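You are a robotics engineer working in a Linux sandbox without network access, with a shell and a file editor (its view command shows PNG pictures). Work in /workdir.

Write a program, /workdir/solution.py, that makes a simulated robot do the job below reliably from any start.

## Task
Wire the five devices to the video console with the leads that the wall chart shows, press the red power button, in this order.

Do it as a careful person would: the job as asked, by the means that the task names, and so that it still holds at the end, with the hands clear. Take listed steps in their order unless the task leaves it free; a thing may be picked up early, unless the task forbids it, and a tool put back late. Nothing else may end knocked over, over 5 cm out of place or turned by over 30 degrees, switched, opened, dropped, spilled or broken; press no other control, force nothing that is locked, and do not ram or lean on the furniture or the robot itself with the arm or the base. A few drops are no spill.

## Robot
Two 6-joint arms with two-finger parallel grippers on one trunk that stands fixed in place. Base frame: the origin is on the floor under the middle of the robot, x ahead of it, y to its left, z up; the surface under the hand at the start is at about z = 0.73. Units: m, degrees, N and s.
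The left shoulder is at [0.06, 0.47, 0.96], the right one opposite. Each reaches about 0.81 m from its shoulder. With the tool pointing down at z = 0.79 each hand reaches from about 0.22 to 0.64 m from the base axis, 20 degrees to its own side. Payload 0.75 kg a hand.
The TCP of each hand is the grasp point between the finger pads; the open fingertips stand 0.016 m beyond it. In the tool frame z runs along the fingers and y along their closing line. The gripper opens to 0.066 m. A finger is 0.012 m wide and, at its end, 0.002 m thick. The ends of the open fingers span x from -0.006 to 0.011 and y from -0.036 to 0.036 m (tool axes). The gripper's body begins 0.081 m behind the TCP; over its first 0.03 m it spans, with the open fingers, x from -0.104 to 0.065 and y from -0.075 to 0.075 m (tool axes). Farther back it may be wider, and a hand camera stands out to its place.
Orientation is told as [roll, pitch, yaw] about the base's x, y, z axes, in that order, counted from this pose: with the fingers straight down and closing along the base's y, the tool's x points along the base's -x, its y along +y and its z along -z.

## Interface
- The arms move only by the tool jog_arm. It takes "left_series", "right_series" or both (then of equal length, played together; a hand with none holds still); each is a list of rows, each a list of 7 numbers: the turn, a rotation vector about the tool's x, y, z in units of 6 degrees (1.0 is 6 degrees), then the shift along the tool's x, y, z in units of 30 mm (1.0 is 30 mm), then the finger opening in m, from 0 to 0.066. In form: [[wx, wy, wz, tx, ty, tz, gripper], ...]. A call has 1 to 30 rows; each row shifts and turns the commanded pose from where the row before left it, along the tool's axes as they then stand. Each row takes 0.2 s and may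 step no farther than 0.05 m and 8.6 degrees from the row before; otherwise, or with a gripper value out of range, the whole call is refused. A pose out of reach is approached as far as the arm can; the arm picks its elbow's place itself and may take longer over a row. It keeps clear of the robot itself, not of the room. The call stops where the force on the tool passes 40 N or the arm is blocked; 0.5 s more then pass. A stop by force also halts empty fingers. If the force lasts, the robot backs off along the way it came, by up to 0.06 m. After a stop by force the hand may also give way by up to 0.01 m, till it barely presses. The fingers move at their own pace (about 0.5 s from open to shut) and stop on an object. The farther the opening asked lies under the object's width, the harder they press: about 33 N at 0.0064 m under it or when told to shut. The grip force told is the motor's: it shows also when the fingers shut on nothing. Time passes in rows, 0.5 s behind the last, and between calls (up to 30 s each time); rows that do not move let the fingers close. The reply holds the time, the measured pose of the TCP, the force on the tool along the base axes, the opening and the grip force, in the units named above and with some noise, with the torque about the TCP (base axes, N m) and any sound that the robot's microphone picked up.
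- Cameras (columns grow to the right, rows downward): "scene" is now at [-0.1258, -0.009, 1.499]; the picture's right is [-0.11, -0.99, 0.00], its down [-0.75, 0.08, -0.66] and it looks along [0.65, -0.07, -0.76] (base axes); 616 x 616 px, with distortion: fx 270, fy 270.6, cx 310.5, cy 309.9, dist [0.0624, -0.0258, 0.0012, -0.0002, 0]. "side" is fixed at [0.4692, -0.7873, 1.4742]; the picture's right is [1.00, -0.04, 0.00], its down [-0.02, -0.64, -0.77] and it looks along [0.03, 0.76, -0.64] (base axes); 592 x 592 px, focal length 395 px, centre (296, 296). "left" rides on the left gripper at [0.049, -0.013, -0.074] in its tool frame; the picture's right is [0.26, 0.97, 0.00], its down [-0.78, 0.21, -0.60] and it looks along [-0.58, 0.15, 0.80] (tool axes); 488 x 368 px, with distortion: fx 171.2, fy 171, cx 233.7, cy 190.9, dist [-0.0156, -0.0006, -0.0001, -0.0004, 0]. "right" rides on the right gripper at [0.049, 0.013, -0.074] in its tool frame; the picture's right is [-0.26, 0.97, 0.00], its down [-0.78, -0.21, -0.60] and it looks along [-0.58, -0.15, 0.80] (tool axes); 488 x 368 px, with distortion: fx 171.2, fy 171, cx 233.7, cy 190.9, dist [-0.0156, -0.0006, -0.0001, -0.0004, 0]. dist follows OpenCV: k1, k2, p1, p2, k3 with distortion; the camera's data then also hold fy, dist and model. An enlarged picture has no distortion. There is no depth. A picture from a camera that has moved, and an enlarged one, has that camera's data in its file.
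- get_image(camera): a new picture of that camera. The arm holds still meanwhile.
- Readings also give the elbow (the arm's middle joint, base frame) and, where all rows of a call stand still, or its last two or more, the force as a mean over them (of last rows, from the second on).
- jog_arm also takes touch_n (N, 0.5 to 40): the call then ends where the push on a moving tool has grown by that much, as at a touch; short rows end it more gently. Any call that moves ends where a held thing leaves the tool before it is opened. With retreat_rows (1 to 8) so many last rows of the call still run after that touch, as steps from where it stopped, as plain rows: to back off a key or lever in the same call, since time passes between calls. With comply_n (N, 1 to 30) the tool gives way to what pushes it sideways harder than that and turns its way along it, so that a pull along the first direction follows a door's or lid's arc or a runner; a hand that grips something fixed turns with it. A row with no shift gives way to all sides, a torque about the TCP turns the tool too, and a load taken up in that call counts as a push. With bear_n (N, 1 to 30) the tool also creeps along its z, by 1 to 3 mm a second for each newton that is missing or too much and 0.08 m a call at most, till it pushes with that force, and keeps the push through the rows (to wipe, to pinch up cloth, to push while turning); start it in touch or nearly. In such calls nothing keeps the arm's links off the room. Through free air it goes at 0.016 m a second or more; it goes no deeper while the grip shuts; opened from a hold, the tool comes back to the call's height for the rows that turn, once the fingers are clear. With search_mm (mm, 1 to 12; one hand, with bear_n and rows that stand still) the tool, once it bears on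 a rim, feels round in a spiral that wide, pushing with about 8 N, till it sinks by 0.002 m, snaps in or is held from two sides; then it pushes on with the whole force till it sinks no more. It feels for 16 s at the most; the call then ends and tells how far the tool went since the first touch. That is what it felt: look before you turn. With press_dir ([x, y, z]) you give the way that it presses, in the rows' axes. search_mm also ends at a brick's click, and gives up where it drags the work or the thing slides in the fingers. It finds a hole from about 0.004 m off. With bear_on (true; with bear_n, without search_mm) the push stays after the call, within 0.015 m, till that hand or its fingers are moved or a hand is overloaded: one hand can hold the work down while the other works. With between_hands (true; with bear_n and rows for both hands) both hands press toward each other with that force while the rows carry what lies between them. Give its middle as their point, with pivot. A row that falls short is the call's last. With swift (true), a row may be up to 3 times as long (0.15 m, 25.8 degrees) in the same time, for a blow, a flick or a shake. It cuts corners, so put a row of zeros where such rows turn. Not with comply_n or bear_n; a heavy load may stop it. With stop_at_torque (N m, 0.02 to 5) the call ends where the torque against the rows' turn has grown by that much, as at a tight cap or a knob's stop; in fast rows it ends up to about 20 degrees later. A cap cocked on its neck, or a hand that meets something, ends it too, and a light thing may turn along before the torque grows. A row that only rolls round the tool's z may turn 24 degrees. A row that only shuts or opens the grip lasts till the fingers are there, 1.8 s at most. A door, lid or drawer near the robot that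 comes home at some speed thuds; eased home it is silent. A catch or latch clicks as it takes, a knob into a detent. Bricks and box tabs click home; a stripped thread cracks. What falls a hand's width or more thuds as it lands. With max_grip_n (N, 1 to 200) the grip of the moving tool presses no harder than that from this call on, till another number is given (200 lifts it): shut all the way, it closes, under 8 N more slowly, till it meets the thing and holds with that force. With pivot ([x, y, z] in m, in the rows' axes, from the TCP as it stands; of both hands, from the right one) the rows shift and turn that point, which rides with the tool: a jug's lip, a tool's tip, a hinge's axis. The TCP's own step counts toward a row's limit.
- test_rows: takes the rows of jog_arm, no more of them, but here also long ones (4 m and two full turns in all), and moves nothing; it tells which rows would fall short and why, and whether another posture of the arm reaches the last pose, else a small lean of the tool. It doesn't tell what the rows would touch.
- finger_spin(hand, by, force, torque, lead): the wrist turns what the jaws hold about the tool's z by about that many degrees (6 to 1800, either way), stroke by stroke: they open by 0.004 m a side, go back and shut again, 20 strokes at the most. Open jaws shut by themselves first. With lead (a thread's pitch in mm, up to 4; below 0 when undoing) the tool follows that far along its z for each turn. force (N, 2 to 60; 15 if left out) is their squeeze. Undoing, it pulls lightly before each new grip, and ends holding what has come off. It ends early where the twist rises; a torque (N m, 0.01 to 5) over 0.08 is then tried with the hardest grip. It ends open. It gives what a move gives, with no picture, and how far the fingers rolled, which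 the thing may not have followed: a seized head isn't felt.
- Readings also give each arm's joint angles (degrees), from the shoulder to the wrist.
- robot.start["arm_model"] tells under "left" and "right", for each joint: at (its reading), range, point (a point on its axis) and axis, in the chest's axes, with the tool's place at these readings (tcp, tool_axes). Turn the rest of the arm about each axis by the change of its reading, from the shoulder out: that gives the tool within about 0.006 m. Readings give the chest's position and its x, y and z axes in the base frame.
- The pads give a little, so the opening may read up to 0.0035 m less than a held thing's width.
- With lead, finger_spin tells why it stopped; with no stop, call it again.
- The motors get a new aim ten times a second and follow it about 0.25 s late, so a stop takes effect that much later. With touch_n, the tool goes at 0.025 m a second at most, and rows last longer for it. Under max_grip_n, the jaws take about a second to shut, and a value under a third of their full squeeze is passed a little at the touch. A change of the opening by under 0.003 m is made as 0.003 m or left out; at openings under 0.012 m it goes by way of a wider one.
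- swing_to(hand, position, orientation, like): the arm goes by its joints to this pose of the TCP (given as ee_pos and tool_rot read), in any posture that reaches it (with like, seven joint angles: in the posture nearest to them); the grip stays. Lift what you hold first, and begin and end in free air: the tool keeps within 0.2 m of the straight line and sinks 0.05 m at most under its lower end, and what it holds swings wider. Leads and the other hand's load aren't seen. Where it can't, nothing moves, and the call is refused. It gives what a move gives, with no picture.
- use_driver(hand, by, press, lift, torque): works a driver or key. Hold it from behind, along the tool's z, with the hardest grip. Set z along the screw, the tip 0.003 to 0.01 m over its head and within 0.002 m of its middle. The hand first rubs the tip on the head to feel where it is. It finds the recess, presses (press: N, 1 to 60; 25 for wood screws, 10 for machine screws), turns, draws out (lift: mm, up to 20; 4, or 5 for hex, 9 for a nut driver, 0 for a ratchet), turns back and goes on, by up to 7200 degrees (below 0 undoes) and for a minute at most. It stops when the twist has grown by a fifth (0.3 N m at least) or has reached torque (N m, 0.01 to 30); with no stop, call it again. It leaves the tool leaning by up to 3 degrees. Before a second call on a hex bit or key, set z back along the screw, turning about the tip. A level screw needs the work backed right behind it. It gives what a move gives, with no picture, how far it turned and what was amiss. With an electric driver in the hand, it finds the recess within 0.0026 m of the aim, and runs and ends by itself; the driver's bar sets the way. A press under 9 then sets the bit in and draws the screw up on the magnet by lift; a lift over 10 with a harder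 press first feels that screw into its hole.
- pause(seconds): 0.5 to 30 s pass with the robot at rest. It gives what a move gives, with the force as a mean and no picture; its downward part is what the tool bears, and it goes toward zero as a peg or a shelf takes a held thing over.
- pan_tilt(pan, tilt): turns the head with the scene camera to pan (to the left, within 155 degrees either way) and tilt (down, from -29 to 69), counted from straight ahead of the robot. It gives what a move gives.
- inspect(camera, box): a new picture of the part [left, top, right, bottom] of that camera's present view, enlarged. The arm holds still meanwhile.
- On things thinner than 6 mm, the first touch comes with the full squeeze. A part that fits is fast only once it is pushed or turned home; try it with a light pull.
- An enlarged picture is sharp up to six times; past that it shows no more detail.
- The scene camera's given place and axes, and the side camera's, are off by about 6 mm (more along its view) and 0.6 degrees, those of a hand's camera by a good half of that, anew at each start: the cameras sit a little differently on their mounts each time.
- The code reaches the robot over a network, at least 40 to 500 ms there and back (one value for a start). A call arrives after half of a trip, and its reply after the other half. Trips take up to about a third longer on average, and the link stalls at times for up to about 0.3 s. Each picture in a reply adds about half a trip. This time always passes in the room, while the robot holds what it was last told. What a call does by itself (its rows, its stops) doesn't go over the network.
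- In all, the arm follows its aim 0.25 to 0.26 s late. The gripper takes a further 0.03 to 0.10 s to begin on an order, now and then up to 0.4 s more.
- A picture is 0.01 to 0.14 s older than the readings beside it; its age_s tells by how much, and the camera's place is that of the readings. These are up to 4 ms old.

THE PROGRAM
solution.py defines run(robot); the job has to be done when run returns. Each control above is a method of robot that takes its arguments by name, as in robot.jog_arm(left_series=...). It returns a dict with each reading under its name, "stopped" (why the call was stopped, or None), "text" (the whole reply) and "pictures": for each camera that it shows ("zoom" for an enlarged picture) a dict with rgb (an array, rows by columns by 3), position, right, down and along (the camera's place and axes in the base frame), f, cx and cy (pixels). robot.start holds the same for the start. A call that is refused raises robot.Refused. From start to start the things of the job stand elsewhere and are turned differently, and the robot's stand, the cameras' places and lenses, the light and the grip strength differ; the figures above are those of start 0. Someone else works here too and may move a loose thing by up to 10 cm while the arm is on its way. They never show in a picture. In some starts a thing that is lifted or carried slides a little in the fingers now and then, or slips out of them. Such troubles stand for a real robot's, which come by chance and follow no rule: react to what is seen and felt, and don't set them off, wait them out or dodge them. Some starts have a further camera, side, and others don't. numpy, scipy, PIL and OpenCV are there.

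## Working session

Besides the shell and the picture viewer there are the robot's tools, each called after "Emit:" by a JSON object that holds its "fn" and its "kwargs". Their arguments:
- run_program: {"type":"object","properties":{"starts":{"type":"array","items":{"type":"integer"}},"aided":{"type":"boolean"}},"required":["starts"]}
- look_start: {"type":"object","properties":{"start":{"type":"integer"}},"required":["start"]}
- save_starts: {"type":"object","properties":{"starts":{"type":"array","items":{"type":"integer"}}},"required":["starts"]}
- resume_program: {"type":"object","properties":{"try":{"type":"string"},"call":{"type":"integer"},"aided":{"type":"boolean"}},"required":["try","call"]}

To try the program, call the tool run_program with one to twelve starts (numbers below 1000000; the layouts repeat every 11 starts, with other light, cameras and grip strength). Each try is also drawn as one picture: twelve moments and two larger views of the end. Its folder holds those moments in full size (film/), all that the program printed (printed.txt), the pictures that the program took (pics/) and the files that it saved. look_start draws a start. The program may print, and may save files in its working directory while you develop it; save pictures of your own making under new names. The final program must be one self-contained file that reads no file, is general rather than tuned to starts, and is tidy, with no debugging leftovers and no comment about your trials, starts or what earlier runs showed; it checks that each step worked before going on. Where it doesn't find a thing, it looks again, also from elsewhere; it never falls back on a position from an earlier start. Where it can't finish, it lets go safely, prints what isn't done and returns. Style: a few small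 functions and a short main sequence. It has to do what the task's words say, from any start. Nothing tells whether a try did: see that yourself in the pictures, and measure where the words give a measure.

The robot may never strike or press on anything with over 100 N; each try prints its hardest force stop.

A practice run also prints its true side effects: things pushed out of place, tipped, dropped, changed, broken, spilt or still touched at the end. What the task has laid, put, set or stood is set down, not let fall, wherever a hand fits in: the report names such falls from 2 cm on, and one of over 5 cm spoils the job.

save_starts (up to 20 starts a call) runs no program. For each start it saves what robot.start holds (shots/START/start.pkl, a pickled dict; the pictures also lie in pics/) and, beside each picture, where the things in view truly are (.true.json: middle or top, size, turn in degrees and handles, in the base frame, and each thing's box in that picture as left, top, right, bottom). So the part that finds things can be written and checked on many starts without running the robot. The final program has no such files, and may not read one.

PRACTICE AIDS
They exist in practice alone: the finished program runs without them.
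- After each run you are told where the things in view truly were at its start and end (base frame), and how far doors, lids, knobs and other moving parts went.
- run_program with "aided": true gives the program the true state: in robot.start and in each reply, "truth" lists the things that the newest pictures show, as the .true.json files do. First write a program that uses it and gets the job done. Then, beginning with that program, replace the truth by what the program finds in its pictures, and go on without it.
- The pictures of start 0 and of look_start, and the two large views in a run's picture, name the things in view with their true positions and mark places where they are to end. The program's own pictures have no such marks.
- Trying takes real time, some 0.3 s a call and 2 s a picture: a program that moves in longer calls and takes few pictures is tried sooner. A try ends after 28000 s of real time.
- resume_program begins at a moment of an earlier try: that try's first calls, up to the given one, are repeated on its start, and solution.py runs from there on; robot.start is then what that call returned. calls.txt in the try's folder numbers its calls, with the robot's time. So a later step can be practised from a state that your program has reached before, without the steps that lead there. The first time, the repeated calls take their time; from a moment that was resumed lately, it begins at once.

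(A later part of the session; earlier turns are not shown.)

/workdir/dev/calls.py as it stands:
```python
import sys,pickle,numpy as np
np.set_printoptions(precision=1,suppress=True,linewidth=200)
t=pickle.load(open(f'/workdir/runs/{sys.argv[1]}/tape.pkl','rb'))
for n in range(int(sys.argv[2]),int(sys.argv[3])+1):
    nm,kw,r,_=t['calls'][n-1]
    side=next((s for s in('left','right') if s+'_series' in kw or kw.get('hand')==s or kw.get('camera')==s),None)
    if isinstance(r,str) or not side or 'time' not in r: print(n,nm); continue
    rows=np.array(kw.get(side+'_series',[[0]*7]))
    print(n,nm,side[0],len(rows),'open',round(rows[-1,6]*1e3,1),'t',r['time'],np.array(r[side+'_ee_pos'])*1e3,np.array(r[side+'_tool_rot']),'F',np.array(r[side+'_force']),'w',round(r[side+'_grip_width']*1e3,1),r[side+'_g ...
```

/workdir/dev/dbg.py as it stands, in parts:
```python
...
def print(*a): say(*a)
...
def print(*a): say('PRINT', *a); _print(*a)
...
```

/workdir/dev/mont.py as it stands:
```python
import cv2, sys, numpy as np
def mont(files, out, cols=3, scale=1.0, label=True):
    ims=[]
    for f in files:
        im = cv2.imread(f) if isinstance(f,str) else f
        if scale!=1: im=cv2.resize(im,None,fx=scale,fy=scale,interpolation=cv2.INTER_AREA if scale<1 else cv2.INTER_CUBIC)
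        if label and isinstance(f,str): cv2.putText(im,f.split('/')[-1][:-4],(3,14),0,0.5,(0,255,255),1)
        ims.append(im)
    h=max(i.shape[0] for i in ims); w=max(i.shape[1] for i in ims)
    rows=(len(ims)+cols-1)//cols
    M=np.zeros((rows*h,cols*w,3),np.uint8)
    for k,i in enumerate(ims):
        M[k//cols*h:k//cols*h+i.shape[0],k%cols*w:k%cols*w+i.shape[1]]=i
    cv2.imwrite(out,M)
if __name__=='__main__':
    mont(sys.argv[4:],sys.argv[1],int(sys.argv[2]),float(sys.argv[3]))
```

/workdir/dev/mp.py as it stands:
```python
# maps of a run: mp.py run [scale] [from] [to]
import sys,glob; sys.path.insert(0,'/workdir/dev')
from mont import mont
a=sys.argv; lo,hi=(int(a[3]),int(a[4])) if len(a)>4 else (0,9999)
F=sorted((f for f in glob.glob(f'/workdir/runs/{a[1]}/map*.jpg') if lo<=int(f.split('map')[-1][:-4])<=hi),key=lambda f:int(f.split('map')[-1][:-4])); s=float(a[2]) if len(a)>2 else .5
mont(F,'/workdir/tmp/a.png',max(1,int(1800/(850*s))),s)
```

Emit:
{"fn": "run_program", "kwargs": {"starts": [104,101,109,106,107,102]}}

```text
start 104: the program ran to its end; ended at 1363 s after 607 calls; force stops 1, the hardest at 40 N; side effects: none; picture: runs/027_start104/film.png
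truly, at the start (base frame, m): yellow lead middle [0.315, 0.082, 0.732]; yellow plug middle [0.444, 0.069, 0.736], turned -113.0 degrees; yellow plug middle [0.417, 0.001, 0.736], turned -112.0 degrees; red lead middle [0.35, 0.218, 0.732]; red plug middle [0.434, 0.322, 0.735], turned -53.0 degrees; red plug middle [0.468, 0.26, 0.735], turned -56.0 degrees; green lead middle [0.321, 0.137, 0.736]; green plug middle [0.433, 0.182, 0.736], turned -85.0 degrees; green plug middle [0.459, 0.136, 0.736], turned -81.0 degrees; blue lead middle [0.269, -0.285, 0.732]; blue plug middle [0.371, -0.204, 0.735], turned -68.0 degrees; blue plug middle [0.398, -0.271, 0.735], turned -68.0 degrees; white lead middle [0.278, -0.093, 0.732]; white plug middle [0.405, -0.064, 0.735], turned -93.0 degrees; white plug middle [0.401, -0.136, 0.735], turned -93.0 degrees; red power button middle [0.591, -0.013, 0.789], slid to -0.0 (shut 0.0, open 0.003)
truly, at the end (base frame, m): yellow lead middle [0.394, 0.207, 0.744]; yellow plug middle [0.51, 0.312, 0.758], turned -89.0 degrees; yellow plug middle [0.511, 0.101, 0.757], turned -89.0 degrees; red lead middle [0.387, 0.19, 0.742]; red plug middle [0.51, 0.225, 0.758], turned -90.0 degrees; red plug middle [0.51, 0.145, 0.758], turned -90.0 degrees; green lead middle [0.388, -0.036, 0.742]; green plug middle [0.513, 0.013, 0.757], turned -90.0 degrees; green plug middle [0.513, -0.098, 0.758], turned -90.0 degrees; blue lead middle [0.402, -0.075, 0.744]; blue plug middle [0.51, 0.057, 0.758], turned -89.0 degrees; blue plug middle [0.511, -0.187, 0.758], turned -90.0 degrees; white lead middle [0.401, -0.143, 0.745]; white plug middle [0.51, -0.031, 0.758], turned -89.0 degrees; white plug middle [0.511, -0.28, 0.758], turned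 -90.0 degrees; red power button middle [0.591, -0.013, 0.789], slid to -0.0 (shut 0.0, open 0.003)
truly, parts that move: red power button slides from 0 (shut) to 3 (open) mm: -0 at the start, -0 to 3 on the way, -0 at the end
A step went wrong: the left arm was stopped in row 7 (left hand): the force on the tool passed its limit at 40 N (the readings are from after the stop); the commanded pose is now the measured one.
The five devices are wired and the console is on.

start 101: the program ran to its end; ended at 1157 s after 500 calls; force stops 0; side effects: none; picture: runs/027_start101/film.png
truly, at the start (base frame, m): yellow lead middle [0.331, -0.034, 0.733]; yellow plug middle [0.453, 0.004, 0.736], turned -92.0 degrees; yellow plug middle [0.459, -0.069, 0.736], turned -92.0 degrees; red lead middle [0.344, 0.085, 0.732]; red plug middle [0.431, 0.177, 0.735], turned -62.0 degrees; red plug middle [0.473, 0.119, 0.735], turned -58.0 degrees; green lead middle [0.294, 0.031, 0.734]; green plug middle [0.374, 0.117, 0.736], turned -63.0 degrees; green plug middle [0.426, 0.085, 0.739], turned -56.0 degrees; blue lead middle [0.27, -0.341, 0.732]; blue plug middle [0.352, -0.239, 0.735], turned -55.0 degrees; blue plug middle [0.393, -0.298, 0.735], turned -55.0 degrees; white lead middle [0.327, -0.098, 0.733]; white plug middle [0.432, -0.029, 0.735], turned -78.0 degrees; white plug middle [0.463, -0.103, 0.735], turned -80.0 degrees; red power button middle [0.591, -0.063, 0.789], slid to -0.0 (shut 0.0, open 0.003)
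truly, at the end (base frame, m): yellow lead middle [0.394, 0.157, 0.745]; yellow plug middle [0.51, 0.262, 0.758], turned -90.0 degrees; yellow plug middle [0.511, 0.051, 0.758], turned -90.0 degrees; red lead middle [0.387, 0.133, 0.742]; red plug middle [0.51, 0.175, 0.758], turned -90.0 degrees; red plug middle [0.51, 0.095, 0.758], turned -90.0 degrees; green lead middle [0.387, -0.09, 0.741]; green plug middle [0.513, -0.037, 0.758], turned -90.0 degrees; green plug middle [0.513, -0.148, 0.758], turned -90.0 degrees; blue lead middle [0.4, -0.122, 0.744]; blue plug middle [0.51, 0.007, 0.758], turned -90.0 degrees; blue plug middle [0.51, -0.237, 0.758], turned -90.0 degrees; white lead middle [0.414, -0.187, 0.744]; white plug middle [0.51, -0.081, 0.758], turned -90.0 degrees; white plug middle [0.51, -0.33, 0.758], turned -91.0 degrees; red power button middle [0.591, -0.063, 0.789], slid to -0.0 (shut 0.0, open 0.003)
truly, parts that move: red power button slides from 0 (shut) to 3 (open) mm: -0 at the start, -0 to 3 on the way, -0 at the end
A step went wrong: the right arm was stopped in row 6 (right hand): the held thing left the tool; the commanded pose is now the measured one.
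The five devices are wired and the console is on.

start 109: the program ran to its end; ended at 1140 s after 457 calls; force stops 0; side effects: none; picture: runs/027_start109/film.png
truly, at the start (base frame, m): yellow lead middle [0.349, -0.092, 0.732]; yellow plug middle [0.427, 0.011, 0.736], turned -55.0 degrees; yellow plug middle [0.472, -0.046, 0.736], turned -52.0 degrees; red lead middle [0.356, 0.281, 0.732]; red plug middle [0.479, 0.322, 0.735], turned -88.0 degrees; red plug middle [0.482, 0.25, 0.735], turned -88.0 degrees; green lead middle [0.304, 0.105, 0.732]; green plug middle [0.426, 0.155, 0.736], turned -83.0 degrees; green plug middle [0.435, 0.083, 0.736], turned -83.0 degrees; blue lead middle [0.292, -0.265, 0.732]; blue plug middle [0.422, -0.253, 0.735], turned -101.0 degrees; blue plug middle [0.408, -0.324, 0.735], turned -101.0 degrees; white lead middle [0.277, -0.149, 0.734]; white plug middle [0.414, -0.117, 0.736], turned -93.0 degrees; white plug middle [0.389, -0.201, 0.735], turned -93.0 degrees; red power button middle [0.591, -0.063, 0.789], slid to -0.0 (shut 0.0, open 0.003)
truly, at the end (base frame, m): yellow lead middle [0.395, 0.157, 0.746]; yellow plug middle [0.511, 0.262, 0.758], turned -90.0 degrees; yellow plug middle [0.51, 0.051, 0.759], turned -90.0 degrees; red lead middle [0.387, 0.14, 0.742]; red plug middle [0.51, 0.175, 0.758], turned -90.0 degrees; red plug middle [0.51, 0.095, 0.758], turned -90.0 degrees; green lead middle [0.388, -0.09, 0.741]; green plug middle [0.513, -0.037, 0.758], turned -90.0 degrees; green plug middle [0.513, -0.148, 0.758], turned -90.0 degrees; blue lead middle [0.406, -0.131, 0.747]; blue plug middle [0.51, 0.007, 0.758], turned -89.0 degrees; blue plug middle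 [0.511, -0.237, 0.758], turned -90.0 degrees; white lead middle [0.404, -0.19, 0.743]; white plug middle [0.511, -0.081, 0.758], turned -90.0 degrees; white plug middle [0.511, -0.33, 0.758], turned -90.0 degrees; red power button middle [0.591, -0.063, 0.789], slid to -0.0 (shut 0.0, open 0.003)
truly, parts that move: red power button slides from 0 (shut) to 3 (open) mm: -0 at the start, -0 to 3 on the way, -0 at the end
The five devices are wired and the console is on.

start 106: the program ran to its end; ended at 1057 s after 455 calls; force stops 0; side effects: none; picture: runs/027_start106/film.png
truly, at the start (base frame, m): yellow lead middle [0.336, -0.038, 0.733]; yellow plug middle [0.449, 0.023, 0.736], turned -78.0 degrees; yellow plug middle [0.464, -0.047, 0.736], turned -78.0 degrees; red lead middle [0.295, 0.329, 0.732]; red plug middle [0.425, 0.326, 0.735], turned -107.0 degrees; red plug middle [0.404, 0.257, 0.735], turned -107.0 degrees; green lead middle [0.336, 0.093, 0.732]; green plug middle [0.435, 0.181, 0.736], turned -64.0 degrees; green plug middle [0.467, 0.116, 0.736], turned -64.0 degrees; blue lead middle [0.279, -0.316, 0.732]; blue plug middle [0.366, -0.22, 0.735], turned -58.0 degrees; blue plug middle [0.404, -0.281, 0.735], turned -58.0 degrees; white lead middle [0.279, -0.151, 0.732]; white plug middle [0.376, -0.063, 0.735], turned -64.0 degrees; white plug middle [0.408, -0.128, 0.735], turned -64.0 degrees; red power button middle [0.591, -0.013, 0.789], slid to -0.0 (shut 0.0, open 0.003)
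truly, at the end (base frame, m): yellow lead middle [0.399, 0.217, 0.756]; yellow plug middle [0.511, 0.312, 0.758], turned -90.0 degrees; yellow plug middle [0.511, 0.101, 0.758], turned 90.0 degrees; red lead middle [0.387, 0.179, 0.742]; red plug middle [0.51, 0.225, 0.758], turned -90.0 degrees; red plug middle [0.511, 0.145, 0.758], turned -90.0 degrees; green lead middle [0.401, -0.086, 0.743]; green plug middle [0.513, 0.013, 0.758], turned -90.0 degrees; green plug middle [0.513, -0.098, 0.758], turned -90.0 degrees; blue lead middle [0.4, -0.076, 0.745]; blue plug middle [0.51, 0.057, 0.758], turned -89.0 degrees; blue plug middle [0.51, -0.187, 0.758], turned -90.0 degrees; white lead middle [0.404, -0.139, 0.743]; white plug middle [0.51, -0.031, 0.758], turned -90.0 degrees; white plug middle [0.511, -0.28, 0.758], turned -90.0 degrees; red power button middle [0.591, -0.013, 0.789], slid to -0.0 (shut 0.0, open 0.003)
truly, parts that move: red power button slides from 0 (shut) to 3 (open) mm: -0 at the start, -0 to 3 on the way, -0 at the end
The five devices are wired and the console is on.

start 107: the program ran to its end; ended at 1366 s after 554 calls; force stops 0; side effects: none; picture: runs/027_start107/film.png
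truly, at the start (base frame, m): yellow lead middle [0.354, -0.071, 0.733]; yellow plug middle [0.476, -0.028, 0.736], turned -86.0 degrees; yellow plug middle [0.481, -0.1, 0.736], turned -86.0 degrees; red lead middle [0.355, 0.19, 0.732]; red plug middle [0.48, 0.224, 0.735], turned -91.0 degrees; red plug middle [0.479, 0.152, 0.735], turned -91.0 degrees; green lead middle [0.281, -0.028, 0.732]; green plug middle [0.411, 0.0, 0.736], turned -94.0 degrees; green plug middle [0.406, -0.072, 0.736], turned -94.0 degrees; blue lead middle [0.336, -0.31, 0.733]; blue plug middle [0.459, -0.351, 0.735], turned -118.0 degrees; blue plug middle [0.42, -0.41, 0.735], turned -126.0 degrees; white lead middle [0.278, -0.262, 0.733]; white plug middle [0.385, -0.182, 0.735], turned -66.0 degrees; white plug middle [0.4, -0.241, 0.736], turned -59.0 degrees; red power button middle [0.591, -0.113, 0.789], slid to -0.0 (shut 0.0, open 0.003)
truly, at the end (base frame, m): yellow lead middle [0.394, 0.104, 0.746]; yellow plug middle [0.51, 0.212, 0.759], turned -89.0 degrees; yellow plug middle [0.51, 0.001, 0.759], turned -90.0 degrees; red lead middle [0.388, 0.1, 0.743]; red plug middle [0.51, 0.125, 0.758], turned -90.0 degrees; red plug middle [0.51, 0.045, 0.759], turned -90.0 degrees; green lead middle [0.387, -0.139, 0.744]; green plug middle [0.513, -0.087, 0.758], turned -90.0 degrees; green plug middle [0.513, -0.198, 0.758], turned -90.0 degrees; blue lead middle [0.4, -0.171, 0.743]; blue plug middle [0.51, -0.043, 0.758], turned -90.0 degrees; blue plug middle [0.51, -0.287, 0.758], turned -90.0 degrees; white lead middle [0.401, -0.253, 0.743]; white plug middle [0.511, -0.131, 0.758], turned -90.0 degrees; white plug middle [0.51, -0.38, 0.758], turned -90.0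 degrees; red power button middle [0.591, -0.113, 0.789], slid to -0.0 (shut 0.0, open 0.003)
truly, parts that move: red power button slides from 0 (shut) to 3 (open) mm: -0 at the start, -0 to 3 on the way, -0 at the end
The five devices are wired and the console is on.

start 102: the program ran to its end; ended at 1293 s after 513 calls; force stops 0; side effects: none; picture: runs/027_start102/film.png
truly, at the start (base frame, m): yellow lead middle [0.346, -0.007, 0.733]; yellow plug middle [0.476, -0.004, 0.736], turned -106.0 degrees; yellow plug middle [0.459, -0.074, 0.736], turned -106.0 degrees; red lead middle [0.345, 0.219, 0.732]; red plug middle [0.47, 0.255, 0.735], turned -90.0 degrees; red plug middle [0.47, 0.183, 0.735], turned -90.0 degrees; green lead middle [0.271, 0.055, 0.733]; green plug middle [0.393, 0.108, 0.736], turned -83.0 degrees; green plug middle [0.401, 0.036, 0.737], turned -83.0 degrees; blue lead middle [0.269, -0.266, 0.732]; blue plug middle [0.399, -0.261, 0.735], turned -104.0 degrees; blue plug middle [0.382, -0.331, 0.735], turned -104.0 degrees; white lead middle [0.307, -0.153, 0.732]; white plug middle [0.436, -0.133, 0.735], turned -97.0 degrees; white plug middle [0.427, -0.204, 0.735], turned -97.0 degrees; red power button middle [0.591, -0.063, 0.789], slid to -0.0 (shut 0.0, open 0.003)
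truly, at the end (base frame, m): yellow lead middle [0.395, 0.157, 0.745]; yellow plug middle [0.511, 0.262, 0.758], turned -90.0 degrees; yellow plug middle [0.511, 0.051, 0.758], turned -89.0 degrees; red lead middle [0.387, 0.133, 0.742]; red plug middle [0.51, 0.175, 0.758], turned -90.0 degrees; red plug middle [0.511, 0.095, 0.758], turned -90.0 degrees; green lead middle [0.388, -0.089, 0.741]; green plug middle [0.513, -0.037, 0.758], turned -90.0 degrees; green plug middle [0.513, -0.148, 0.758], turned -90.0 degrees; blue lead middle [0.399, -0.117, 0.742]; blue plug middle [0.51, 0.007, 0.757], turned -89.0 degrees; blue plug middle [0.51, -0.237, 0.758], turned -90.0 degrees; white lead middle [0.401, -0.206, 0.743]; white plug middle [0.51, -0.081, 0.758], turned -90.0 degrees; white plug middle [0.51, -0.33, 0.758], turned -90.0 degrees; red power button middle [0.591, -0.063, 0.789], slid to -0.0 (shut 0.0, open 0.003)
truly, parts that move: red power button slides from 0 (shut) to 3 (open) mm: -0 at the start, -0 to 3 on the way, -0 at the end
The five devices are wired and the console is on.
```

```bash
cd /workdir; python3 dev/sm.py 027 -s | grep -v -E "depths|button" | cut -c1-250; python3 dev/mp.py 027_start104 0.42
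```

```text
## 027_start101
 68 gd r (-85,85,32) b16 t30 relay way0.1 s92 w11.0 ->[-90,-39,0]
 88 wd r (-87,-195,-20) b16 t30 s100 w14.9 s83 |15N:6 SNAP|20N:8
118 yd l (-56,-3,-1) b16 t30 s97 w10.8 s83 |10N:7 SNAP|15N:11
167 wc r (-81,-104,39) b16 t30 s100 w14.9 s70 |15N:5 SNAP|20N:10
197 gd r (-80,-15,6) b16 t30 s99 w10.4 s77 |20N:14 SNAP|24N:17
228 gc r (-138,122,57) b16 t30 s99 w10.8 s78 |24N:14 SNAP|24N:17
260 rc l (-59,123,46) b16 t30 s99 w19.1 s90 |15N:6 SNAP|20N:11
290 rd l (-79,173,4) b16 t30 s83 w19.1 s84 |15N:7 SNAP|20N:11
340 bc r (-90,-233,22) b16 t30 s100 w19.1 s90 |20N:7 SNAP|24N:11
371 yc l (-73,205,12) b16 t30 s99 w10.8 s81 |15N:7 SNAP|20N:11
401 !tug blue preview screen right [ -88.00 -299.00   21.61   -9.77  -28.92  -36.48] [-0.06  0.00] 0 w2.5
417 !tug blue preview screen right [-117.00 -286.00   21.61  -11.12  -28.60  -41.51] [-0.06  0.00] 0 w2.3
433 bd r (-141,-327,-68) b9 t30 way0.03 s78 w18.9 ->[-75,-298,-36] !stopped in row 6 (right hand): the held thing left the tool; the comma !the right arm was stopped in row 6 (right hand): the held thing left
450 bd r (-137,-322,-70) b13 t30 way0.03 s89 w18.9 s94 |20N:5 SNAP|24N:10
   errands 16 snaps 10 pressed
## 027_start102
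108 rc l (-91,34,-15) b16 t30 s100 w18.8 s94 |20N:6 SNAP|24N:10
139 wd r (-80,-214,-7) b16 t30 s99 w14.8 s72 |15N:8 SNAP|20N:10
169 rd l (-39,251,18) b16 t30 s100 w18.8 s92 |15N:6 SNAP|20N:9
239 wc r (-69,-135,26) b16 t30 s99 w15.1 s57 |15N:6 SNAP|20N:11
269 yd l (-87,36,10) b16 t30 s100 w10.6 s78 |10N:7 SNAP|15N:11
318 gd r (-75,-49,-12) b16 t30 s96 w10.4 s80 |20N:13 SNAP|24N:16
349 gc r (-90,78,40) b16 t30 s99 w10.9 s78 |24N:14 SNAP|24N:16
382 bc r (-110,-272,-15) b13 t30 s100 w18.8 s89 |20N:6 SNAP|24N:10
413 yc l (-84,195,-2) b16 t30 s98 w10.4 s77 |20N:8 SNAP|24N:12
444 bd r (-53,-345,-58) b50 t30 s84 w2.5 ->[-105,-342,-36]
464 bd r (-119,-347,-63) b16 t30 s100 w19.0 s91 |15N:6 SNAP|20N:9
   errands 18 snaps 10 pressed
## 027_start104
 48 wd r (-108,-194,-4) b16 t30 s99 w14.9 s74 |15N:4 SNAP|20N:9
118 gc l (-75,130,25) b16 t30 s100 w10.6 s85 |24N:11 !stopped in row 6 (left hand): the arm was blocked; the commanded pose|24N:11 !stopped in row 7 (left hand): the force on the tool passed its limit a !the left arm was stopped in row 7 (left hand):
152 rc l (-44,212,33) b16 t30 s100 w19.1 s98 |24N:9 SNAP|24N:10
204 wc r (-88,-218,22) b16 t30 s100 w14.9 s71 |15N:4 SNAP|20N:9
234 rd l (-78,274,36) b16 t30 s100 w18.7 s92 |20N:6 SNAP|24N:10
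265 yd l (-67,6,-23) b16 t30 s100 w10.6 s82 |15N:7 SNAP|20N:10
295 yc l (-98,-32,-48) b16 t30 s100 w10.3 s77 |28N:7 s75 |28N:7 s77 |28N:7 s76[-0 0 -2 -0 7 -0] |15N:7 SNAP|20N:10
402 bd r (-106,-336,-57) b16 t30 s100 w18.7 s91 |15N:5 SNAP|20N:10
432 bc l (-77,-0,9) b16 t30 s97[-3 -1 -0 0 9 -2] w18.7 s91 |28N:7 s91 |15N:6 SNAP|20N:10
481 gd r (-110,-194,-58) b16 t30 s88 w10.3 s80 |15N:11 SNAP|20N:16
511 !sure? console MIC s92[-8 0 -1 -0 -4 1] depth-7.4 w10.6|20N:9 s96[-5 0 -1 -0 -3 -0] depth-4.7 w10.6|24N:11 SNAP|24N:16 s97 depth0.2
560 !sure? video drive s93[-2 -0 0 -0 0 -7] depth-1.9 w14.9|20N:9 s99 depth-0.6
   errands 15 snaps 10 pressed
## 027_start106
 49 wc r (-132,5,46) b16 t30 s95 w14.8 s66 |15N:5 SNAP|20N:10
119 gc l (-78,131,34) b16 t30 s80 w10.6 s76 |15N:12 SNAP|20N:16
149 yc l (-130,248,-12) b16 t26 s93 w10.6 s86 |15N:8 SNAP|20N:12
179 gd r (-89,-138,-25) b16 t30 s87 w10.3 s77 |15N:10 SNAP|20N:15
209 rc l (-106,196,-15) b16 t30 s99 w18.6 s92 |15N:6 SNAP|20N:11
239 rd l (-80,281,25) b16 t30 s100 w18.6 s89 |15N:6 SNAP|20N:10
269 yd l (-125,297,57) b16 t30 s100 w10.3 s78 |10N:6 SNAP|15N:10
318 bd r (-97,-344,-55) b16 t30 s100 w18.6 s90 |15N:6 SNAP|20N:10
348 bc l (-86,8,39) b16 t30 s96 w18.6 s87 |15N:6 SNAP|20N:11
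378 wd r (-96,-185,-0) b16 t30 s99 w14.8 s63 |15N:6 SNAP|20N:9
408 !sure? key light s100 depth-0.7 w10.3|20N:12 s100 depth0.8
   errands 14 snaps 10 pressed
## 027_start107
 68 wd r (-86,-197,14) b16 t30 s99 w14.9 s77 |20N:8 SNAP|24N:10
139 rd l (-30,267,-0) b16 t30 s100 w18.9 s85 |20N:6 SNAP|24N:10
190 yd l (-93,93,25) b16 t30 s100 w10.2 s81 |20N:7 SNAP|24N:11
221 bd r (-88,-373,-18) b16 t30 s100 w18.9 s88 |15N:6 SNAP|20N:10
311 wc r (-89,-122,42) b13 t26 way0.04 s100 w14.9 s75 |20N:5 SNAP|24N:9
362 bc r (-69,-142,33) b16 t26 s100 w18.9 s91 |15N:6 SNAP|20N:10
392 gc r (-98,53,44) b16 t30 s98 w10.5 s77 |28N:10 s76 |15N:12 SNAP|20N:17
441 gd r (-77,-212,-28) b16 t30 s95 w10.9 s79 |20N:14 SNAP|24N:15
472 yc l (-89,71,-30) b16 t30 s98 w10.5 s78 |20N:8 SNAP|24N:12
503 rc l (-75,114,-6) b16 t30 s100 w18.9 s91 |24N:6 SNAP|24N:11
   errands 19 snaps 10 pressed
## 027_start109
 28 wd r (-119,-210,-2) b16 t30 s99[-4 1 3 0 -0 -1] w15.0 s75 |15N:5 SNAP|20N:10
 58 wc r (-96,-109,40) b16 t30 relay s97[-4 3 2 0 -0 3] w14.7 ->[-90,-175,24]
 98 gd l (-74,77,7) b16 t30 relay s99[-4 -0 0 -0 -1 -0] w10.5 ->[-75,-87,-36]
138 gd r (-73,-81,-28) b16 t30 s88 w10.5 s76 |15N:14 SNAP|20N:17
168 rc l (-28,245,4) b16 t30 s100 w19.0 s90 |15N:5 SNAP|20N:10
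198 gc r (-89,73,40) b16 t30 s100 w10.7 s77 |20N:12 SNAP|24N:16
229 rd l (-31,320,26) b16 t30 s100 w19.0 s94 |20N:6 SNAP|24N:10
280 yd l (-88,10,34) b16 t17 relay s92 w10.7 ->[-90,60,36] w10.7 s81 |15N:6 SNAP|20N:10
317 yc l (-77,-23,-46) b16 t30 s100 w10.3 s76 |15N:7 SNAP|20N:11
347 wc r (-83,-174,30) b16 t26 s99[-4 2 1 0 -0 0] w14.7 s75 |15N:4 SNAP|20N:9
377 bc r (-86,-264,-12) b16 t30 s100 w19.0 s90 |15N:6 SNAP|20N:11
407 bd r (-84,-369,-62) b16 t30 s100 w18.7 s89 |20N:8 SNAP|24N:10
   errands 15 snaps 10 pressed
```

View /workdir/tmp/a.png

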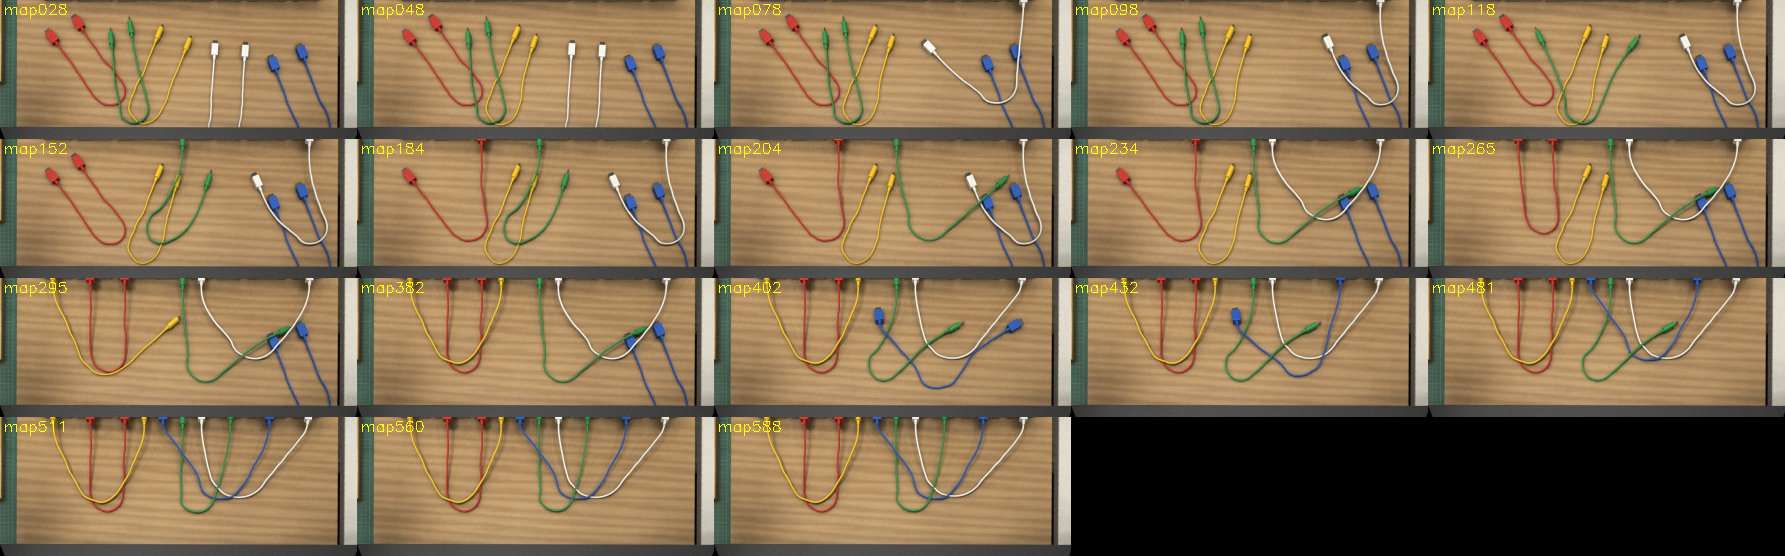

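```bash
cd /workdir && awk -F'[][]' '($2>=118 && $2<=151) || ($2>=295 && $2<=381)|| ($2>=440 && $2<=480)' runs/027_start104/log.txt | grep -v -E "seated|plan|cost|park" | cut -c1-130; python3 dev/calls.py 027_start104 139 150
```

```text
[118] ===== green console MIC left [-75.31 130.42  25.00] 0.016 -30.0 0.0 True
[120]   locate l True [-95 126  54] moved [ 0.48  0.13 -0.02] [ 0.06 -0.04  0.02] share 0.98
[121]   plug [-0.73  0.06 -1.00  0.00 -5.01  0.24] 1.0 w 22.6
[126]   shut 10.6 z 20.8 [-1.10  0.50 -0.10] [ 52  44  95 -57  50 117]
[130]   locate l True [-52 -38  38] moved [ 0.59  1.52  0.24] [-0.06 -0.06  0.01] share 0.92
[131]   plug [-0.46  0.45  0.96 -0.00  3.84  0.47] 0.85 w 10.6
[134] near [-1.48  1.28 -2.18  0.42  0.11  0.05]
[135] push 1 [ 3.72  0.70 -1.10  0.19  0.35  0.48] [-4.10  2.60  1.40]
[136] push 5 [ 4.54 -1.01 -0.47  0.25  0.52 -0.19] [-3.40 -0.30 -3.10]
[137] push 10 [ 6.01 -1.80 -0.60 -0.01  0.41 -0.36] [-7.70 -0.30 -6.10]
[138] push 15 [ 7.22 -2.35  0.24 -0.08  0.49 -0.25] [-11.50  -1.00  -7.20]
[139] push 20 [10.17 -2.75  0.61 -0.44  0.27 -0.35] [-12.70  -4.40  -7.40]
[140] push 24 [10.87 -3.88  0.69 -0.25  0.37 -0.02] [-24.70   3.30   0.40]
[141]    STOP stopped in row 6 (left hand): the arm was blocked; the commanded pose is now the measured one
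[141] push 24 [10.81 -0.51  0.90 -0.16  0.59  0.16] [-2.50  4.40  0.00]
[143]    STOP stopped in row 7 (left hand): the force on the tool passed its limit at 40 N (the readings are from after the stop);
[143] PRINT A step went wrong: the left arm was stopped in row 7 (left hand): the force on the tool passed its limit at 40 N (the 
[144]    STOP stopped in row 7 (left hand): the held thing left the tool; the commanded pose is now the measured one
[295] ===== yellow console LIGHT left [-97.72 -32.49 -48.50] 0.016 -30.0 0.0 True
[297]   locate l True [-114  -12   52] moved [-0.75 -1.85  1.51] [-0.35 -0.15 -0.06] share 0.9
[298]   plug [-0.82 -0.50  0.57  0.00 -0.58 -0.63] 1.0 w 22.6
[303]   shut 10.3 z 20.4 [-3.70  5.20  5.10] [52 46 89 -9 21  6]
[307]   locate l True [-47  50  41] moved [ 0.43 -0.14 -0.14] [ 0.08  0.20  0.18] share 0.81
[308]   plug [-0.02  0.10  0.27 -0.00 -0.47 -0.15] 0.77 w 10.3
[311] near [-2.15  0.18  0.47  0.37 -0.33  0.31]
[312] push 1 [ 1.81 -1.94  0.45  0.34 -0.34 -0.03] [-4.00  2.70  1.30]
[313] push 5 [ 2.39 -2.15  0.26  0.43 -0.05 -0.40] [-3.30 -0.80 -3.30]
[314] push 10 [ 3.19 -2.47  0.42  0.00 -0.11 -0.04] [-5.10 -2.60 -6.60]
[315] push 15 [ 4.28 -3.13  1.20  0.15 -0.34 -0.53] [-7.50 -2.60 -6.10]
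[316] push 20 [ 6.01 -3.72  2.46  0.07 -0.35 -0.41] [-17.40   1.70  -0.50]
[317] push 24 [ 6.53 -3.93  2.40  0.16 -0.34 -0.27] [-20.60   0.10   1.00]
[318] push 24 [ 6.45 -4.24  2.34  0.23 -0.38 -0.52] [-19.60  -2.80   0.00]
[319] push 24 [ 6.55 -3.76  2.05  0.15 -0.29 -0.48] [-19.70   2.50  -0.80]
[320] push 24 [ 6.65 -4.10  2.13  0.07 -0.26 -0.32] [-21.80   1.00  -2.80]
[321] push 24 [ 6.77 -3.89  2.37  0.07 -0.36 -0.32] [-19.50  -1.30   1.80]
[322] push 28 [ 6.79 -4.32  2.33  0.32 -0.24 -0.68] [-23.20   0.80   0.10]
[326]   locate l True [-49  45  43] moved [ 0.02  0.03  0.12] [ 0.02  0.03  0.02] share 0.78
[327]   plug [-0.18  0.04 -1.86 -0.01  4.72 -0.06] 0.75 w 10.3
[330] near [-1.96  0.90  0.49  0.63 -0.29  0.12]
[331] push 1 [ 2.27 -1.80  0.79  0.36 -0.20 -0.10] [-3.40  1.50  2.10]
[332] push 5 [ 2.69 -2.07  0.73  0.35 -0.22 -0.21] [-2.40 -1.90 -3.60]
[333] push 10 [ 4.08 -2.59  0.58  0.33 -0.21 -0.61] [-4.60 -1.70 -4.20]
[334] push 15 [ 5.17 -3.18  1.61 -0.22 -0.24 -0.11] [-10.10  -1.20  -4.60]
[335] push 20 [ 6.45 -3.70  1.47 -0.07 -0.17 -0.13] [-17.20   1.20  -1.30]
[336] push 24 [ 6.56 -4.06  1.29  0.01 -0.19 -0.27] [-16.40  -3.30  -6.50]
[337] push 24 [ 6.66 -4.11  1.38  0.16 -0.22 -0.46] [-19.70  -5.90  -5.40]
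[338] push 24 [ 6.79 -3.78  1.13 -0.15 -0.10 -0.19] [-18.70   2.30  -4.90]
[339] push 24 [ 6.82 -4.29  1.25  0.15 -0.16 -0.56] [-21.30  -1.00  -7.70]
[340] push 24 [ 6.91 -3.82  1.67 -0.00 -0.22 -0.37] [-17.50  -3.20  -2.20]
[341] push 28 [ 7.11 -4.29  1.56 -0.00 -0.14 -0.48] [-23.70   0.60  -3.20]
[345]   locate l True [-50  46  45] moved [ 0.10  1.34  0.09] [ 0.05  0.02  0.06] share 0.84
[346]   plug [-0.24  0.06 -1.54 -0.03  4.38  0.08] 0.77 w 10.3
[349] near [-1.88  1.32  2.64 -0.23  0.07  0.55]
[350] push 1 [ 2.55 -0.17 -0.49 -0.19  0.07  0.37] [-3.10  1.90  0.30]
[351] push 5 [ 3.16 -1.18 -0.84 -0.07  0.28  0.16] [-4.30  2.10 -1.70]
[352] push 10 [ 4.20 -1.44 -1.12 -0.44  0.13  0.35] [-6.40 -3.90 -6.40]
[353] push 15 [ 4.76 -1.90 -0.41 -0.09  0.15 -0.05] [-9.60 -2.50 -7.00]
[354] push 20 [ 5.60 -2.30 -0.31 -0.46  0.09  0.13] [-13.40  -2.80  -6.80]
[355] push 24 [ 5.82 -2.79 -0.20 -0.32  0.15 -0.05] [-18.50   0.50  -5.30]
[356] push 24 [ 5.95 -2.79  0.09 -0.17  0.13 -0.13] [-18.40  -5.90  -5.70]
[357] push 24 [ 5.96 -2.45  0.02 -0.39  0.15  0.08] [-17.20   0.20  -6.30]
[358] push 24 [ 6.29 -2.62  0.65 -0.32  0.04  0.05] [-19.20  -2.10  -5.20]
[359] push 24 [ 6.71 -2.46  1.16 -0.04 -0.01 -0.31] [-19.60  -0.30   1.70]
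[360] push 28 [ 6.72 -3.09  0.93 -0.25  0.12 -0.01] [-26.40   2.40  -1.60]
[364]   locate l True [-52  44  41] moved [ 0.18  0.09  0.13] [ 0.04 -0.00  0.05] share 0.84
[365]   plug [-0.44  0.00 -2.40 -0.01  6.59 -0.04] 0.76 w 10.6
[368] near [-1.96  1.57 -3.29 -0.11 -0.05 -0.01]
[369] push 1 [ 2.74 -0.33  0.38 -0.36 -0.12  0.09] [-3.30  3.50  2.50]
[370] push 5 [ 3.96 -1.04  0.65  0.07  0.00  0.24] [-6.60  3.40  1.00]
[371] push 10 [ 5.30 -1.31  0.67  0.03 -0.04 -0.07] [-6.80 -0.70 -0.10]
[372] push 15 [ 6.52 -1.93  0.85 -0.11 -0.05 -0.21] [-15.20   2.70   0.00]
[373]    HEARD heard: snap
[373] push 20 [ 9.61 -2.18  0.95 -0.48  0.09 -0.32] [-10.60  -1.90  -3.90]
[440]   shut 18.7 z 25.9 [-0.50  1.70  0.10] [ 55  54  67 -30  56  76]
[444]   locate l True [-50  -1  44] moved [ 0.01 -0.04 -0.34] [-0.02 -0.01  0.03] share 0.83
[445]   plug [ 0.24  0.42  0.13  0.24 -0.44  0.05] 0.91 w 18.7
[448] near [-2.44  0.83 -0.70  0.32  0.34  0.01]
[449] push 1 [ 2.02 -0.59 -0.38  0.30  0.44 -0.27] [-4.10  3.60  1.20]
[450] push 5 [ 1.93 -0.33 -0.41  0.57  0.86 -0.36] [-3.00  0.10 -5.10]
[451] push 10 [ 3.06 -0.25 -0.58  0.14  0.80 -0.19] [-5.60 -2.30 -6.30]
[452] push 15 [ 3.29 -0.89 -0.69  0.48  0.81 -0.71] [-11.20  -0.50  -6.60]
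[453] push 20 [ 3.65 -1.63 -0.44  0.39  0.73 -0.56] [-13.00  -1.40  -7.50]
[454] push 24 [ 5.23 -2.34 -0.14  0.03  0.54 -0.64] [-13.90  -5.30  -9.00]
[455] push 24 [ 5.89 -2.43  0.07  0.20  0.50 -0.75] [-16.50  -6.00 -10.00]
[456] push 24 [ 6.07 -2.15  0.03  0.20  0.59 -0.76] [-17.70   2.60  -9.30]
[457] push 24 [ 6.42 -2.59  0.43  0.29  0.57 -0.83] [-19.10   1.40 -10.30]
[458] push 24 [ 6.58 -2.44  0.73  0.04  0.63 -0.57] [-17.40  -1.70  -1.50]
[459] push 28 [ 6.77 -3.17  0.64  0.29  0.57 -0.74] [-24.50   0.80  -7.20]
[463]   locate l True [-46   0  46] moved [-0.04 -0.03 -0.11] [ 0.01 -0.01  0.00] share 0.86
[464]   plug [-0.21  0.12 -1.14 -0.32  3.20  0.13] 0.91 w 18.7
[467] near [-1.66  0.03 -0.12  0.10 -0.01  0.13]
[468] push 1 [ 2.11  0.60 -0.49 -0.15  0.14  0.34] [-4.60  3.80  1.00]
[469] push 5 [ 3.69 -0.42 -0.43  0.07  0.23 -0.22] [-7.90  4.50  0.20]
[470] push 10 [ 5.01 -1.24 -0.39 -0.18  0.05 -0.09] [-10.20   3.20   1.40]
[471] push 15 [ 5.77 -1.45 -0.35 -0.18  0.12 -0.10] [-13.20   2.10  -0.80]
[472]    HEARD heard: snap
[472] push 20 [ 9.76 -1.41 -0.43 -0.45 -0.11 -0.16] [-11.10  -2.80  -6.70]
139 jog_arm l 8 open 0.0 t 382.3 [512.9  15.4 773.8] [  7.1 -35.8  -4.1] F [-12.7  -4.4  -7.4] w 10.6 33.7 None 
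140 jog_arm l 8 open 0.0 t 384.6 [513.5  14.2 774. ] [  7.3 -35.7  -3.8] F [-24.7   3.3   0.4] w 10.6 32.7 None 
141 jog_arm l 8 open 0.0 t 386.3 [513.6  17.4 774.4] [  7.4 -35.5  -3.7] F [-2.5  4.4  0. ] w 10.6 32.5 None stopped in row 6 (left hand): the arm was blocked; the comma
142 jog_arm l 5 open 0.0 t 388.0 [513.4  16.9 774.2] [  7.7 -35.3  -3.8] F [-1.5  3.6 -9.5] w 10.6 33.2 None 
143 jog_arm l 9 open 0.0 t 389.9 [507.1  18.5 779.3] [  5.5 -38.   -3.3] F [-5.4  4.9  1.9] w 10.6 33.3 None stopped in row 7 (left hand): the force on the tool passed i
144 jog_arm l 15 open 0.0 t 392.4 [469.   12.8 789.1] [  4.8 -39.3  -4. ] F [ 0.7 -1.1 -0.2] w 0.0 25.9 None stopped in row 7 (left hand): the held thing left the tool; 
145 jog_arm l 4 open 10.0 t 394.0 [469.   12.6 789. ] [  4.8 -39.3  -4. ] F [0.8 0.1 1.1] w 10.0 0.1 None 
146 jog_arm l 6 open 10.0 t 395.9 [462.1   7.3 816. ] [  3.3 -40.1  -3.2] F [ 1.6 -3.  -0.7] w 10.0 0.1 None 
147 jog_arm l 7 open 35.0 t 397.9 [454.7   3.4 859.8] [  2.  -40.9  -2.5] F [ 2.5 -3.6 -1.6] w 34.9 0.1 None 
148 jog_arm l 4 open 35.0 t 399.4 [438.9  -0.1 897.1] [  0.5 -41.8  -1.8] F [ 2.5 -3.6 -0.3] w 34.9 0.0 None 
149 jog_arm l 12 open 35.0 t 402.4 [ 329.7  411.6 1030.4] [ -1.2 -30.3   0.6] F [ 0.9 -0.7  1.1] w 34.9 0.1 None 
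150 swing_to l 1 open 0.0 t 403.3 [ 328.9  411.3 1028.1] [ -0.1 -29.7   0. ] F [-0.7  0.7  0.5] w 34.9 0.1 None 
```

```bash
cd /workdir && cat > dev/t28.py <<'EOF'
import glob,re,sys,numpy as np
nums=lambda s:[float(x) for x in re.findall(r'-?\d+\.?\d*',s)]
A=[]
for f in sorted(sum((glob.glob(f'/workdir/runs/{r}_start*') for r in sys.argv[1:]),[])):
    cur=None
    for l in open(f+'/log.txt'):
        t=re.sub(r'^\[\d+\] *','',l)
        if t.startswith('====='): w=t.split(); who=(w[1][0]+('c' if w[2]=='console' else 'd'),re.search(r'(left|right) \[',t).group(1)[0]); cur=None
        elif t.startswith(('sure','tug')): cur=None
        elif t.startswith('near'): cur=dict(run=f[-12:],who=who,p=[],snap=False,near=nums(t),dp=None); A.append(cur)
        elif cur and t.startswith('push'): cur['p'].append(nums(t))
        elif cur and 'snap' in t: cur['snap']=True
        elif cur and t.startswith('plug') and cur['dp'] is None: cur['dp']=nums(t)[4]
for a in A:
    p=np.array(a['p']); m=p[2:5]; a['fy'],a['fz']=m[:,8].mean(),m[:,9].mean(); a['n']=len(p); a['dy'],a['dz']=m[-1,2],m[-1,3]
print('failed:')
for a in A:
    if not a['snap']: p=np.array(a['p']); print(a['run'],a['who'],a['n'],f"fy {a['fy']:.1f} fz {a['fz']:.1f} dy {a['dy']:.1f} dz {a['dz']:.1f} depth {p[-1,1]:.1f} dpitch {a['dp']}")
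for who in sorted({a['who'] for a in A}):
    s=[a for a in A if a['who']==who and a['snap']]
    if s: print(who,len(s),sum(a['who']==who and not a['snap'] for a in A),' '.join(f"{k} {np.mean([a[k] for a in s]):.1f}±{np.std([a[k] for a in s]):.1f}" for k in('n','fy','fz','dy','dz')))
for side in 'lr':
  for lo,hi in((-20,-5),(-5,-3),(-3,-1),(-1,1),(1,3),(3,20)):
    s=[a for a in A if lo<=a['fz']<hi and a['who'][1]==side]
    if s: print(side,'fz',lo,hi,len(s),'fail',sum(not a['snap'] for a in s),'n',round(np.mean([a['n'] for a in s]),1))
EOF
python3 dev/t28.py 019 020 022 023 024 027
```

```text
failed:
/020_start19 ('yc', 'l') 4 fy -3.4 fz -1.8 dy -2.2 dz -3.2 depth 2.0 dpitch -2.02
/020_start25 ('bd', 'r') 4 fy 1.0 fz -4.0 dy 1.7 dz -1.1 depth 0.3 dpitch 0.07
/020_start27 ('gc', 'l') 7 fy 1.5 fz -0.2 dy -3.0 dz -0.1 depth 13.3 dpitch None
/020_start27 ('yc', 'l') 11 fy -0.9 fz -4.3 dy -3.0 dz 0.8 depth 10.9 dpitch 5.28
/020_start28 ('bd', 'r') 4 fy 0.7 fz -4.0 dy 1.4 dz -1.0 depth 0.8 dpitch -0.26
/020_start28 ('rd', 'l') 4 fy 1.6 fz 0.3 dy -1.1 dz -0.8 depth 1.1 dpitch -0.66
/020_start28 ('bc', 'r') 4 fy -1.3 fz -0.8 dy 4.9 dz 2.3 depth 1.1 dpitch 0.16
/020_start45 ('bc', 'r') 4 fy 0.4 fz -1.9 dy 1.6 dz -2.5 depth 0.7 dpitch -1.27
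/020_start45 ('bc', 'r') 4 fy -0.4 fz -1.0 dy 2.1 dz -1.8 depth 0.7 dpitch 0.14
/022_start24 ('bc', 'r') 4 fy 0.9 fz -2.0 dy 2.1 dz -3.3 depth 0.9 dpitch -0.1
/022_start24 ('bc', 'r') 4 fy 2.2 fz 1.6 dy 1.3 dz -3.0 depth 1.0 dpitch -0.03
/022_start35 ('bc', 'r') 4 fy 2.1 fz -1.3 dy 2.1 dz -4.3 depth 0.6 dpitch 0.1
/022_start56 ('wd', 'r') 4 fy -0.2 fz -2.0 dy 0.6 dz -1.6 depth -0.1 dpitch -0.62
/022_start67 ('rc', 'l') 7 fy -2.0 fz 0.3 dy 0.0 dz -0.6 depth 2.1 dpitch -3.29
/023_start30 ('bd', 'r') 4 fy 1.1 fz -4.0 dy 2.0 dz -1.0 depth 1.6 dpitch -0.01
/023_start70 ('bc', 'r') 4 fy 1.8 fz 0.6 dy 2.6 dz -2.4 depth 2.0 dpitch 0.11
/024_start36 ('wd', 'r') 4 fy -0.1 fz -2.4 dy 0.6 dz -1.3 depth 0.6 dpitch 0.17
/024_start38 ('gc', 'l') 7 fy 0.5 fz -1.6 dy -3.0 dz -1.6 depth 3.1 dpitch -0.38
/024_start38 ('gc', 'l') 7 fy 2.4 fz -1.6 dy -3.9 dz 1.9 depth 9.0 dpitch 3.15
/024_start38 ('gc', 'l') 7 fy 0.2 fz -5.0 dy -3.2 dz 0.7 depth 8.0 dpitch 6.24
/024_start38 ('gc', 'l') 7 fy 2.8 fz -0.0 dy -3.3 dz 1.8 depth 12.6 dpitch 0.82
/024_start38 ('gc', 'l') 7 fy -2.3 fz -5.2 dy -4.1 dz 0.6 depth 10.6 dpitch 2.12
027_start104 ('gc', 'l') 7 fy -1.9 fz -6.9 dy -2.8 dz 0.6 depth 10.8 dpitch None
027_start104 ('yc', 'l') 11 fy -1.2 fz -4.4 dy -3.7 dz 2.5 depth 6.8 dpitch 4.72
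027_start104 ('yc', 'l') 11 fy -0.6 fz -3.4 dy -3.7 dz 1.5 depth 7.1 dpitch 4.38
027_start104 ('yc', 'l') 11 fy -3.1 fz -6.7 dy -2.3 dz -0.3 depth 6.7 dpitch 6.59
027_start104 ('bc', 'l') 11 fy -1.4 fz -6.8 dy -1.6 dz -0.4 depth 6.8 dpitch 3.2
027_start107 ('gc', 'r') 11 fy -2.7 fz 1.0 dy 0.4 dz 1.3 depth 10.3 dpitch 4.55
('bc', 'l') 6 1 n 5.5±1.1 fy 1.1±2.7 fz -1.3±2.9 dy -0.1±1.5 dz -0.5±0.3
('bc', 'r') 28 7 n 5.3±0.5 fy -1.9±1.8 fz -1.7±2.2 dy -0.2±1.0 dz -0.7±0.7
('bd', 'r') 34 3 n 5.3±0.5 fy -1.2±0.8 fz -0.4±1.5 dy -0.4±0.5 dz -0.2±0.3
('gc', 'l') 4 7 n 5.2±0.4 fy 2.4±1.4 fz 0.3±0.6 dy 0.8±0.8 dz 0.0±0.5
('gc', 'r') 30 1 n 5.7±1.4 fy -2.0±1.2 fz -0.1±1.2 dy 0.1±0.7 dz -0.2±0.4
('gd', 'r') 34 0 n 5.2±0.5 fy -1.4±0.9 fz -0.7±1.1 dy -0.5±0.6 dz -0.2±0.4
('rc', 'l') 36 1 n 5.6±1.1 fy 1.0±1.3 fz -1.4±2.0 dy 0.3±0.8 dz -0.2±0.4
('rd', 'l') 35 1 n 5.2±0.7 fy 1.3±1.5 fz -0.6±2.2 dy 0.3±0.7 dz -0.2±0.3
('wc', 'r') 34 0 n 5.3±0.5 fy -1.2±1.4 fz -1.3±2.0 dy -0.2±0.9 dz -0.2±0.4
('wd', 'r') 34 2 n 4.9±0.6 fy -1.1±0.9 fz 0.3±1.6 dy -0.4±0.6 dz -0.2±0.3
('yc', 'l') 34 5 n 5.3±0.8 fy 1.7±1.9 fz -0.9±2.1 dy -0.5±1.1 dz 0.4±0.6
('yd', 'l') 34 0 n 4.9±0.6 fy 1.4±1.1 fz 0.5±1.2 dy -0.1±0.5 dz 0.2±0.5
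l fz -20 -5 12 fail 4 n 8.0
l fz -5 -3 15 fail 4 n 6.9
l fz -3 -1 39 fail 3 n 5.4
l fz -1 1 70 fail 4 n 5.1
l fz 1 3 25 fail 0 n 4.9
l fz 3 20 3 fail 0 n 5.0
r fz -20 -5 2 fail 0 n 5.5
r fz -5 -3 23 fail 3 n 5.2
r fz -3 -1 57 fail 5 n 5.4
r fz -1 1 86 fail 3 n 5.2
r fz 1 3 39 fail 2 n 5.1
```

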